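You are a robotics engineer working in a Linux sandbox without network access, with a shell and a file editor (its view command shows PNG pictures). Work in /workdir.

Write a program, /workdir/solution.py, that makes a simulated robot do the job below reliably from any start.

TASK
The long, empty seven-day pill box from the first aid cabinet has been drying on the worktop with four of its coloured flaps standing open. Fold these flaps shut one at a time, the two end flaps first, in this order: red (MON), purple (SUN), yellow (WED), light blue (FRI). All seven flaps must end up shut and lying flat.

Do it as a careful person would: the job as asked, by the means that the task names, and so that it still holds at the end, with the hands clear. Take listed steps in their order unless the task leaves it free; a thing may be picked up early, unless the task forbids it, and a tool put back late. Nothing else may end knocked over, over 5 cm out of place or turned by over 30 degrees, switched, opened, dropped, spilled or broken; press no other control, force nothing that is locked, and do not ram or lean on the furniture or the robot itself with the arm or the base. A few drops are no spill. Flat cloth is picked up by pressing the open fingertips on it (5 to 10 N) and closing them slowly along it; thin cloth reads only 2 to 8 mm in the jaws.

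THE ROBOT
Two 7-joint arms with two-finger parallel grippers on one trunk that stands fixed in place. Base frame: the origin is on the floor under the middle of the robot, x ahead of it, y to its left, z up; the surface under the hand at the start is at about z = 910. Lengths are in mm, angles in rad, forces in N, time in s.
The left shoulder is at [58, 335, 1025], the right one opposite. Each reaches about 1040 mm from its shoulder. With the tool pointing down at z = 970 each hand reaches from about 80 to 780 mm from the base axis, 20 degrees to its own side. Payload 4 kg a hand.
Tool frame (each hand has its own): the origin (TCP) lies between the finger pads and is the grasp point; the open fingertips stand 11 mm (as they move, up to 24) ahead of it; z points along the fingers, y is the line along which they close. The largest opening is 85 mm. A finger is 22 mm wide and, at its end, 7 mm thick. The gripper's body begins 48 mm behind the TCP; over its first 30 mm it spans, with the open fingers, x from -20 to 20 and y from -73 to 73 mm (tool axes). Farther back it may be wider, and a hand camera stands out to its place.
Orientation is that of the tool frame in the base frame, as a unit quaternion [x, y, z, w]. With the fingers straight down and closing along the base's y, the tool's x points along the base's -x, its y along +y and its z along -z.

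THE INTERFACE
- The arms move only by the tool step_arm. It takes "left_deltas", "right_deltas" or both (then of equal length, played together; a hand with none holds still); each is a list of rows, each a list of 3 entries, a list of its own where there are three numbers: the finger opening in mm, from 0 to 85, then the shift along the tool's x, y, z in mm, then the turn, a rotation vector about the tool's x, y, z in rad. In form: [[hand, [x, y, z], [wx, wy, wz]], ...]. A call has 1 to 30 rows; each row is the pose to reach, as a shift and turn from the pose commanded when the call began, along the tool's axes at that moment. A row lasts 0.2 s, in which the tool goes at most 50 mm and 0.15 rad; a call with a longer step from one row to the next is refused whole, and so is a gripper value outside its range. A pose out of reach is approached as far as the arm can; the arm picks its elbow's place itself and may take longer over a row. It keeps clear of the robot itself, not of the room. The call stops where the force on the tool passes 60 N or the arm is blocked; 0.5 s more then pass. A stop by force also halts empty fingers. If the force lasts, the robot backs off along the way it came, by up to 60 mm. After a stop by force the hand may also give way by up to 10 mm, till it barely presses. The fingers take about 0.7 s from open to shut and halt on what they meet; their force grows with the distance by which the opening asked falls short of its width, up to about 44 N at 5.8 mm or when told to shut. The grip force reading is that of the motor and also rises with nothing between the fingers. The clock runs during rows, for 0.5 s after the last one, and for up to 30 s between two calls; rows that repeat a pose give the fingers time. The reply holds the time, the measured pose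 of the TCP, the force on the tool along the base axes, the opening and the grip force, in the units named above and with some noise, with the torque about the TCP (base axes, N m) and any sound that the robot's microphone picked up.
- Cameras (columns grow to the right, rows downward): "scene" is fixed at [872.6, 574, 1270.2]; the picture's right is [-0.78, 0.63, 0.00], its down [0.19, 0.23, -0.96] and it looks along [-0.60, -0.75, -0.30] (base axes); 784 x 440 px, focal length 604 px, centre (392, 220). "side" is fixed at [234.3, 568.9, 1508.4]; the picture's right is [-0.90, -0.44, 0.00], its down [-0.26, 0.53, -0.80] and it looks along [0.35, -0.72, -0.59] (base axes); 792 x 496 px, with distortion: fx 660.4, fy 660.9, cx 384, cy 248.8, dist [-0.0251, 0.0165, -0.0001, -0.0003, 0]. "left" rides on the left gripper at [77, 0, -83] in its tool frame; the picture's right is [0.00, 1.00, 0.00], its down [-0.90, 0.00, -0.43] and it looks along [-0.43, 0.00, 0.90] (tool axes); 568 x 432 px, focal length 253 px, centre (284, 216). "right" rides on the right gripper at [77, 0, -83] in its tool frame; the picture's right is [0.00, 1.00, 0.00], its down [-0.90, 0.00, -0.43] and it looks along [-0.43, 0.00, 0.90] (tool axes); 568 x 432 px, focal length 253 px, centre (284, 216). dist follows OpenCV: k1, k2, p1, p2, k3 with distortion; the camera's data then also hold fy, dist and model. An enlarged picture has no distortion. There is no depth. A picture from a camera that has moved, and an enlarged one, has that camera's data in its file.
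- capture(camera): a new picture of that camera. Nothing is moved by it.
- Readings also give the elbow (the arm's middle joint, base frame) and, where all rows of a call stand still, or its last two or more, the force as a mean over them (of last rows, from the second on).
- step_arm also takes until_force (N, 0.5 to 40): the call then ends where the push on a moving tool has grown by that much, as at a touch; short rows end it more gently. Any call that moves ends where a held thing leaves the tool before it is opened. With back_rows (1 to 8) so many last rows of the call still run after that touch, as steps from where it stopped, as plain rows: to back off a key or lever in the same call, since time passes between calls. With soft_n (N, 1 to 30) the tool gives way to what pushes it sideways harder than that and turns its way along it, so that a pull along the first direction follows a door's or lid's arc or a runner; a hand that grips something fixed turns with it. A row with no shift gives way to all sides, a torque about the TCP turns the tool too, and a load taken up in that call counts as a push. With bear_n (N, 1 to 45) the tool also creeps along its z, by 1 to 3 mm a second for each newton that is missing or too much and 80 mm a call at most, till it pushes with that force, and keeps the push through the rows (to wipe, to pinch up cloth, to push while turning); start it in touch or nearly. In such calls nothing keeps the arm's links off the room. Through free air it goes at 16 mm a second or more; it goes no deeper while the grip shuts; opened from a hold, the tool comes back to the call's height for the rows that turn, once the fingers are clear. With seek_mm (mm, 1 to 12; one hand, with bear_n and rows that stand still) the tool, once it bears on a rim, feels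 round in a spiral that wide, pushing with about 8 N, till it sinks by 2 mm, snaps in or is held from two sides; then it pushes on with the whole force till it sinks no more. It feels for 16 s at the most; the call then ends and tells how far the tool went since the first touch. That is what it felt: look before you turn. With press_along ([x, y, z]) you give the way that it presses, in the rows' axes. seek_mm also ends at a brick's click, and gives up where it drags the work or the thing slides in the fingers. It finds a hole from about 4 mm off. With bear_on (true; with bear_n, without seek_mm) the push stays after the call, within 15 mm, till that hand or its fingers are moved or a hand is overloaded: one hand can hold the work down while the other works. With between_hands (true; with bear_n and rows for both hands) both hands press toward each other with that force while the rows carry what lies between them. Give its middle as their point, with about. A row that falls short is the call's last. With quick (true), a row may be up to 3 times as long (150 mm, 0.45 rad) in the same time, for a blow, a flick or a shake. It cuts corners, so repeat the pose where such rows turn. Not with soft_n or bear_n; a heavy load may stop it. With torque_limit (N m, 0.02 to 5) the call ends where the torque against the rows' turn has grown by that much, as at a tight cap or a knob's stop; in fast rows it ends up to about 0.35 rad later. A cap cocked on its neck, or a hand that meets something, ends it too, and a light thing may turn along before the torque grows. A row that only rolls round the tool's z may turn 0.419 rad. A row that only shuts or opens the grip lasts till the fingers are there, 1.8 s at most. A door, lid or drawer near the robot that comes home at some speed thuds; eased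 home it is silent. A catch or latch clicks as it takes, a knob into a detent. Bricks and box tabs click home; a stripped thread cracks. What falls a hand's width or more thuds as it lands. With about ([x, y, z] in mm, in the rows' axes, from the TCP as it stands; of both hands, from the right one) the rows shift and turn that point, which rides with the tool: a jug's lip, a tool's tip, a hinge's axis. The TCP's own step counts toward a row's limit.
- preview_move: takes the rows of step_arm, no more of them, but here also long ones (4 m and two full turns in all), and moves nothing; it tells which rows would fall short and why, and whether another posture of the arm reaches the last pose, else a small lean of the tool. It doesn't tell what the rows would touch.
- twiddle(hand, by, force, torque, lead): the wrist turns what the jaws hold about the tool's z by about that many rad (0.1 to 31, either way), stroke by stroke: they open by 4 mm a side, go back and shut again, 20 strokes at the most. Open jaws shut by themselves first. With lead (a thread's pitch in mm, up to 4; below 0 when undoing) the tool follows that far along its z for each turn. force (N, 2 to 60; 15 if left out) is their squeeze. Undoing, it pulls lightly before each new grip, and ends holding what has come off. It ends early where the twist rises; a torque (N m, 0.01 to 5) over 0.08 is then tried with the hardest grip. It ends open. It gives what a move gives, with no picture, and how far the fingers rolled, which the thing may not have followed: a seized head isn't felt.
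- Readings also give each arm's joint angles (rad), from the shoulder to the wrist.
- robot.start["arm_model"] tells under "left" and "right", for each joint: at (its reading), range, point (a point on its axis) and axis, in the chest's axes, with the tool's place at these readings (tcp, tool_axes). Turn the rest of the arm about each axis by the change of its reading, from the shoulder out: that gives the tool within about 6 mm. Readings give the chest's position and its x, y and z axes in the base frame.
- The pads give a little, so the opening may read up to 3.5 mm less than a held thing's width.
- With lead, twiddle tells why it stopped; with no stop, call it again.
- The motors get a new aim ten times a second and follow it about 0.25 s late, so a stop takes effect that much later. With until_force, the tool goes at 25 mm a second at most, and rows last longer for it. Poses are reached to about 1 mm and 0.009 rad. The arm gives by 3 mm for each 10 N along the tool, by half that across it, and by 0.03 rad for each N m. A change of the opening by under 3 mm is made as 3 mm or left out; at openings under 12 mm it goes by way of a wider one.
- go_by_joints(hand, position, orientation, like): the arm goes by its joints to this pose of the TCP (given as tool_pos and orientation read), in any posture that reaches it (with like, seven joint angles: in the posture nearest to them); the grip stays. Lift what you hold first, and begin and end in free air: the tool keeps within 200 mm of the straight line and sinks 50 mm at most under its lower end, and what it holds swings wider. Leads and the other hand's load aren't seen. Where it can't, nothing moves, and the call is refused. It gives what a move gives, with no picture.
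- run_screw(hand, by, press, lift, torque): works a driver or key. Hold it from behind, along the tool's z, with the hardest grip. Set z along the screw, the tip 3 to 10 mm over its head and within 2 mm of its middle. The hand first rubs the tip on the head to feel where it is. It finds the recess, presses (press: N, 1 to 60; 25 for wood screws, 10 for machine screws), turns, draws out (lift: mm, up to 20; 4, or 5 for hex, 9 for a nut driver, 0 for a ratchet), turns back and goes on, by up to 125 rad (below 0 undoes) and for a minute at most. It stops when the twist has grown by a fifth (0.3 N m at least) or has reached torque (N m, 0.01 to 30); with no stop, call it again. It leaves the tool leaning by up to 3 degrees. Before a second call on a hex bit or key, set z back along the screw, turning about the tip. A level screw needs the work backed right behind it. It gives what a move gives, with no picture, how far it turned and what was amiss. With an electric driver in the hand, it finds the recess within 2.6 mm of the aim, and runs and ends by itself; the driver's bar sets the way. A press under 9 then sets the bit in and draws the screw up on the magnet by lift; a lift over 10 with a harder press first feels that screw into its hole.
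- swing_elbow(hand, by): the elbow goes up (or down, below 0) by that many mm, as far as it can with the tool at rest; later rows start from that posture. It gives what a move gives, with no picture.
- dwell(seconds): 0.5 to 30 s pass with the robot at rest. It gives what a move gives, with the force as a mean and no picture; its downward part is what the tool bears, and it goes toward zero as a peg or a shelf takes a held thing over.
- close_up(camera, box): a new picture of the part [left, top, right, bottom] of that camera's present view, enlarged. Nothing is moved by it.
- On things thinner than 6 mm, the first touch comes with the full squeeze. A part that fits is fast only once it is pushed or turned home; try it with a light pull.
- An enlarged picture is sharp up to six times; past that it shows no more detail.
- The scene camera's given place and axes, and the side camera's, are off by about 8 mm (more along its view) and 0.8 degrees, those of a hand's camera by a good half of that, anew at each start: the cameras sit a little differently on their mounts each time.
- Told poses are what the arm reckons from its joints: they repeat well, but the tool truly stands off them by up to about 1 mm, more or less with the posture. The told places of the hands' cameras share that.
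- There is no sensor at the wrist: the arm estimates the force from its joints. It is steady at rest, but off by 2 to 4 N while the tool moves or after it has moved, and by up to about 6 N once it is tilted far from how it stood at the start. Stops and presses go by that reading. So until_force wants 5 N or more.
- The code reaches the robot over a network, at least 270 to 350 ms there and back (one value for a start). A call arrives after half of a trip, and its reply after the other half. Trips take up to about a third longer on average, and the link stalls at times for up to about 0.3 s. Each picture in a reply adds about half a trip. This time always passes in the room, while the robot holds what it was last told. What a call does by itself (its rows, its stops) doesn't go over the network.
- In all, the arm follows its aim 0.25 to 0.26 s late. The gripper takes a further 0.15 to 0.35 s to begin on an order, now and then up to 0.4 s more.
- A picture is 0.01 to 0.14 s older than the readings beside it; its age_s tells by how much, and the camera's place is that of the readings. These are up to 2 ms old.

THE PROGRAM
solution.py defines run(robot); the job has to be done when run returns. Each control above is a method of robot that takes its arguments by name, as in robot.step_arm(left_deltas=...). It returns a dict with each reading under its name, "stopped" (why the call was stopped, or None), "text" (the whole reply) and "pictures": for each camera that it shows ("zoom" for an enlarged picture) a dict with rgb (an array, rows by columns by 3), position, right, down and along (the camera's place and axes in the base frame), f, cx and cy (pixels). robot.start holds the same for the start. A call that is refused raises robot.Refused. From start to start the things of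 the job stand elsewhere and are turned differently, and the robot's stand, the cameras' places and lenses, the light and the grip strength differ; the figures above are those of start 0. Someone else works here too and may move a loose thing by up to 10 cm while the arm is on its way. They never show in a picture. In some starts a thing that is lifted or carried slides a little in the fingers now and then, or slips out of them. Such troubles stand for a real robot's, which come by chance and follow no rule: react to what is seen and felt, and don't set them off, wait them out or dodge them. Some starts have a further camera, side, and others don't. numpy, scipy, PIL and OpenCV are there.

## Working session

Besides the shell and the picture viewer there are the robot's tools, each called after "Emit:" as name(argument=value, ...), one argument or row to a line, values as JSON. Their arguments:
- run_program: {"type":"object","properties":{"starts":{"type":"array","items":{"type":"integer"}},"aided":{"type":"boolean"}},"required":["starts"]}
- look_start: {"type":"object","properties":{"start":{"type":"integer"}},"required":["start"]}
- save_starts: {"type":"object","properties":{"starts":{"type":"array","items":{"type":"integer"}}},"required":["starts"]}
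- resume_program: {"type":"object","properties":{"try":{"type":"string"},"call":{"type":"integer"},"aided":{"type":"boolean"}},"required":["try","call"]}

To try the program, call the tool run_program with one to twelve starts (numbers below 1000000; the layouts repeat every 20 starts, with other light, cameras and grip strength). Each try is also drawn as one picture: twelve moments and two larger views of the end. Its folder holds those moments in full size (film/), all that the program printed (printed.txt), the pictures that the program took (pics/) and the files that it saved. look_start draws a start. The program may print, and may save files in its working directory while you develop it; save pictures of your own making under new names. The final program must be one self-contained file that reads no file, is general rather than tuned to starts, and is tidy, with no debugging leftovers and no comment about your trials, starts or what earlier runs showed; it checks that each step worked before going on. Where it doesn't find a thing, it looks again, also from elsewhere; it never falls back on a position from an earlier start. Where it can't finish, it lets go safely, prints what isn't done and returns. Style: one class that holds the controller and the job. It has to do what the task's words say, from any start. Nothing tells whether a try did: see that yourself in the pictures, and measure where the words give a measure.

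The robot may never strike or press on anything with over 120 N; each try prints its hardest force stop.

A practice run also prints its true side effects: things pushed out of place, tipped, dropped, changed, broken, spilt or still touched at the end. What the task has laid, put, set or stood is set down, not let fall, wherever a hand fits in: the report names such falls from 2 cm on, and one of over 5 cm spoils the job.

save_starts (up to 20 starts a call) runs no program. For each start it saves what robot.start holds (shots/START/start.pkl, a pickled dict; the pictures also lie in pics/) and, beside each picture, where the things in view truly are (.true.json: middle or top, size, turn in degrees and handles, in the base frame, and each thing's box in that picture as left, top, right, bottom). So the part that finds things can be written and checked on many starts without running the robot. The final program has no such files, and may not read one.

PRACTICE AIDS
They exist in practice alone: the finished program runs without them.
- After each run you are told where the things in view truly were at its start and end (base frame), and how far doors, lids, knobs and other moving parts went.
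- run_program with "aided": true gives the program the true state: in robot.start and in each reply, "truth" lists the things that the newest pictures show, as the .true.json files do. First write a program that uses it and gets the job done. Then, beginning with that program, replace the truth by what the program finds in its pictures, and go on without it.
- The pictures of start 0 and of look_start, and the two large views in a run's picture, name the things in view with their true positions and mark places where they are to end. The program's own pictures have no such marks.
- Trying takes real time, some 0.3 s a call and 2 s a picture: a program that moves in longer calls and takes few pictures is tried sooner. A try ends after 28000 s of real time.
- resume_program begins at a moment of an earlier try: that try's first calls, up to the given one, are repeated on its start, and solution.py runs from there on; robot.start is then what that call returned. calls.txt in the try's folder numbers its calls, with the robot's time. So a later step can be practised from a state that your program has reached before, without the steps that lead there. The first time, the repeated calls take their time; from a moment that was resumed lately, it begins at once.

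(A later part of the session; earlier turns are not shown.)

View /workdir/v/order_013.png

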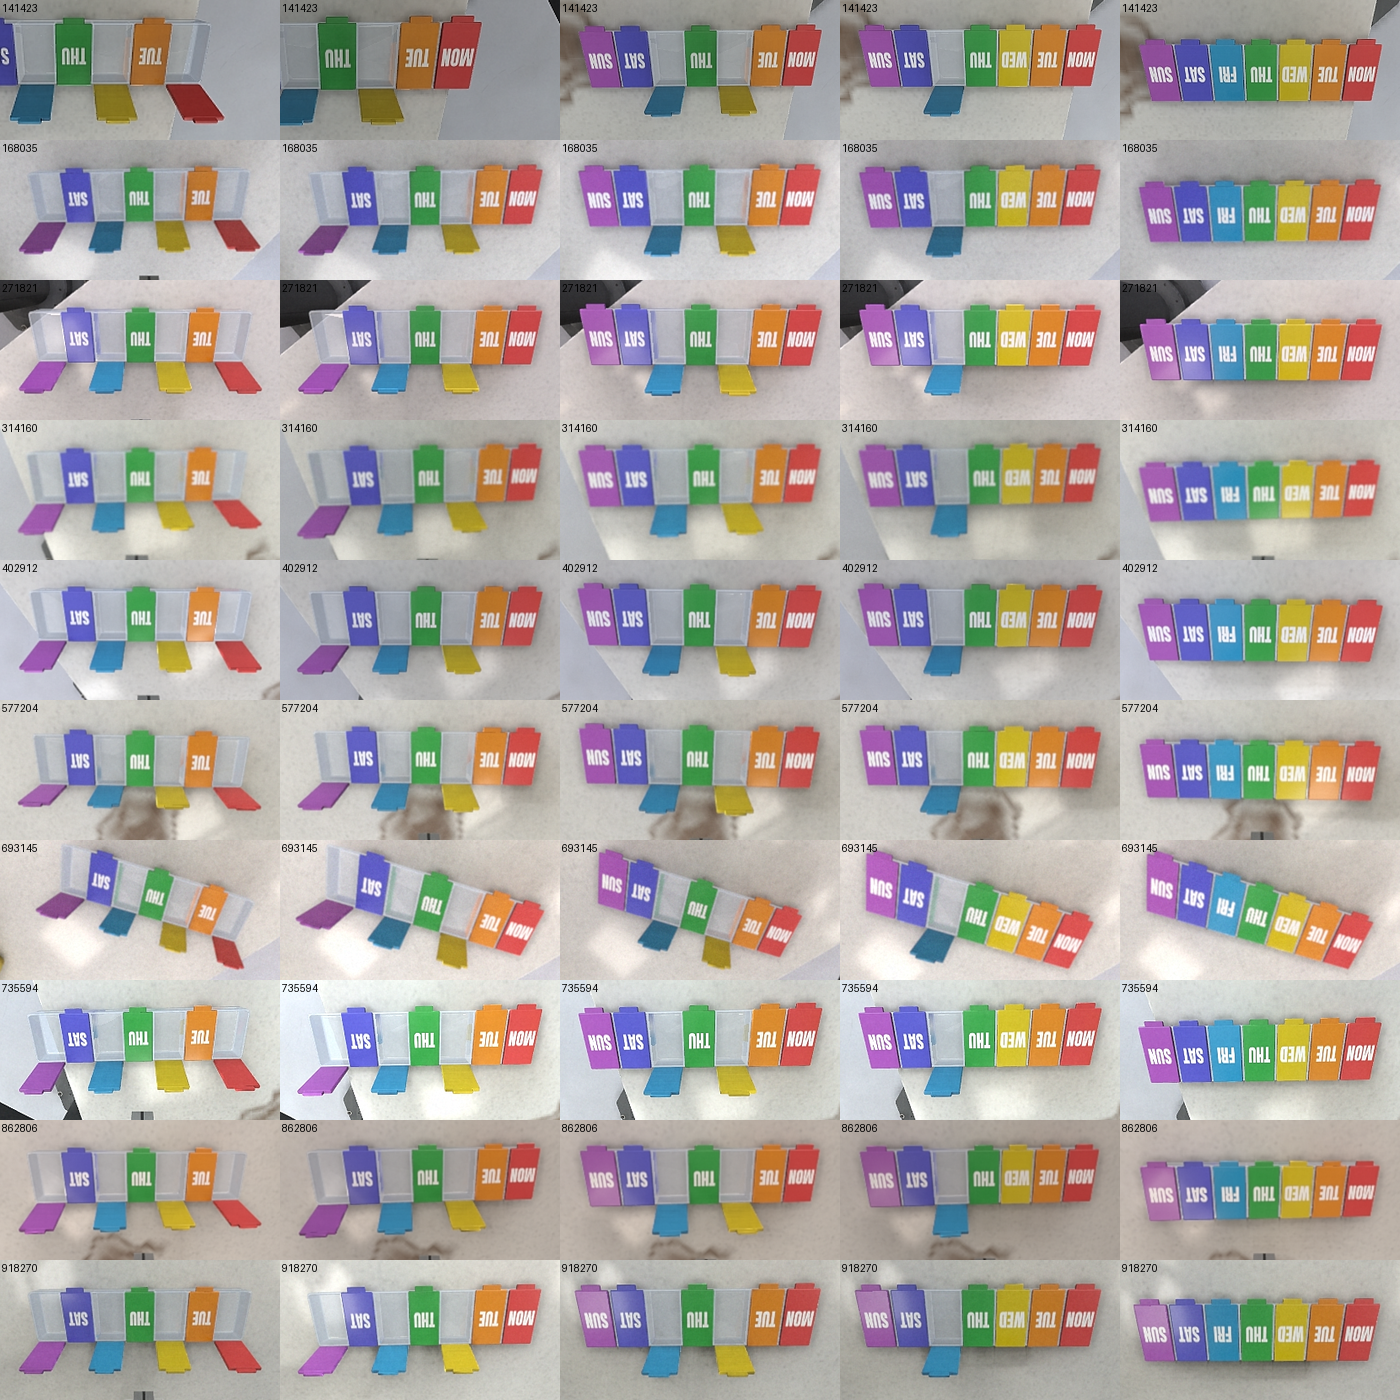

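View /workdir/runs/013_start402912/film.png

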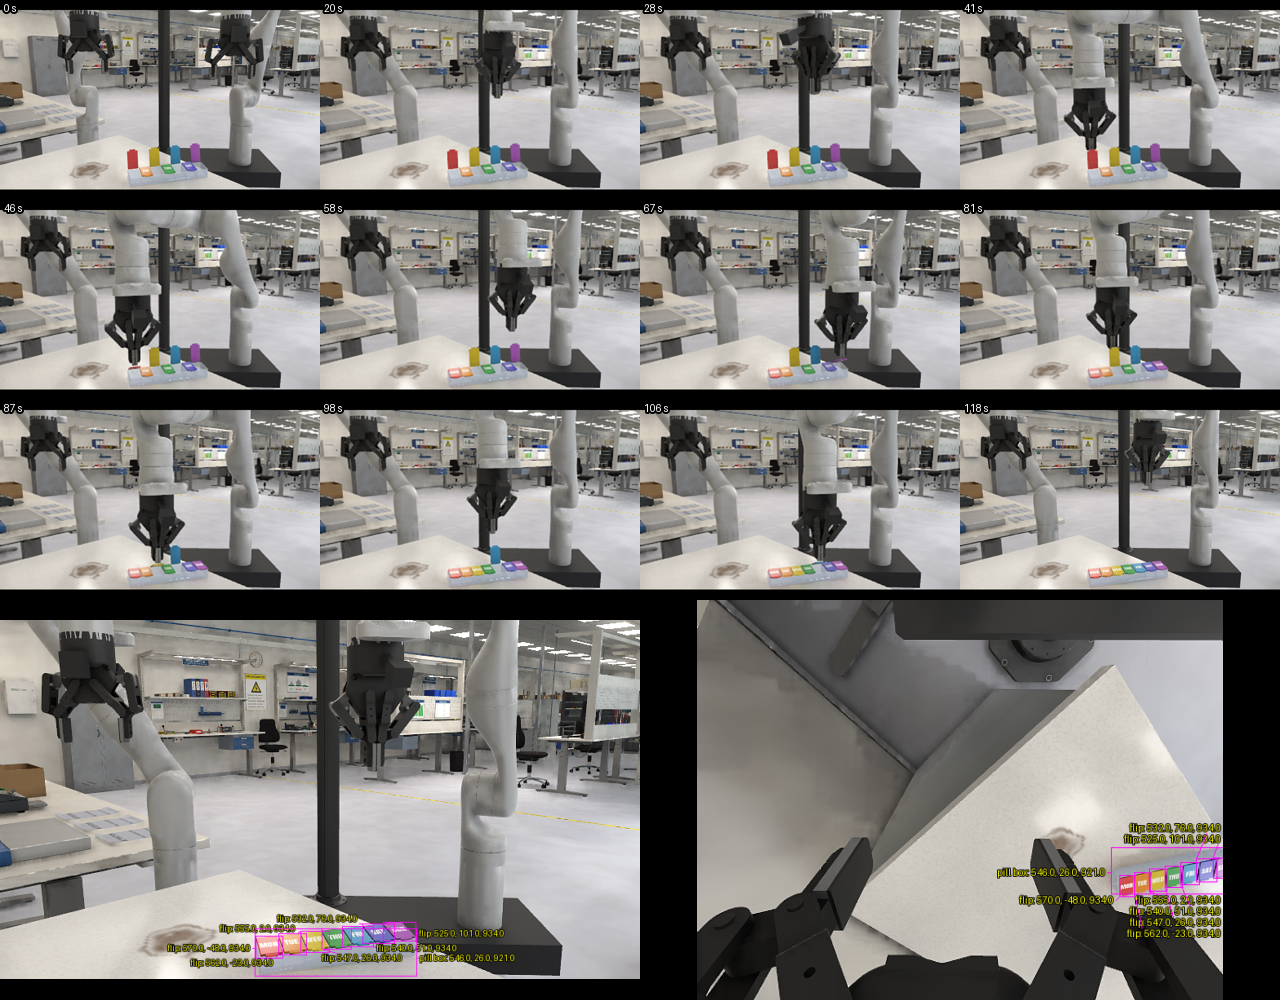

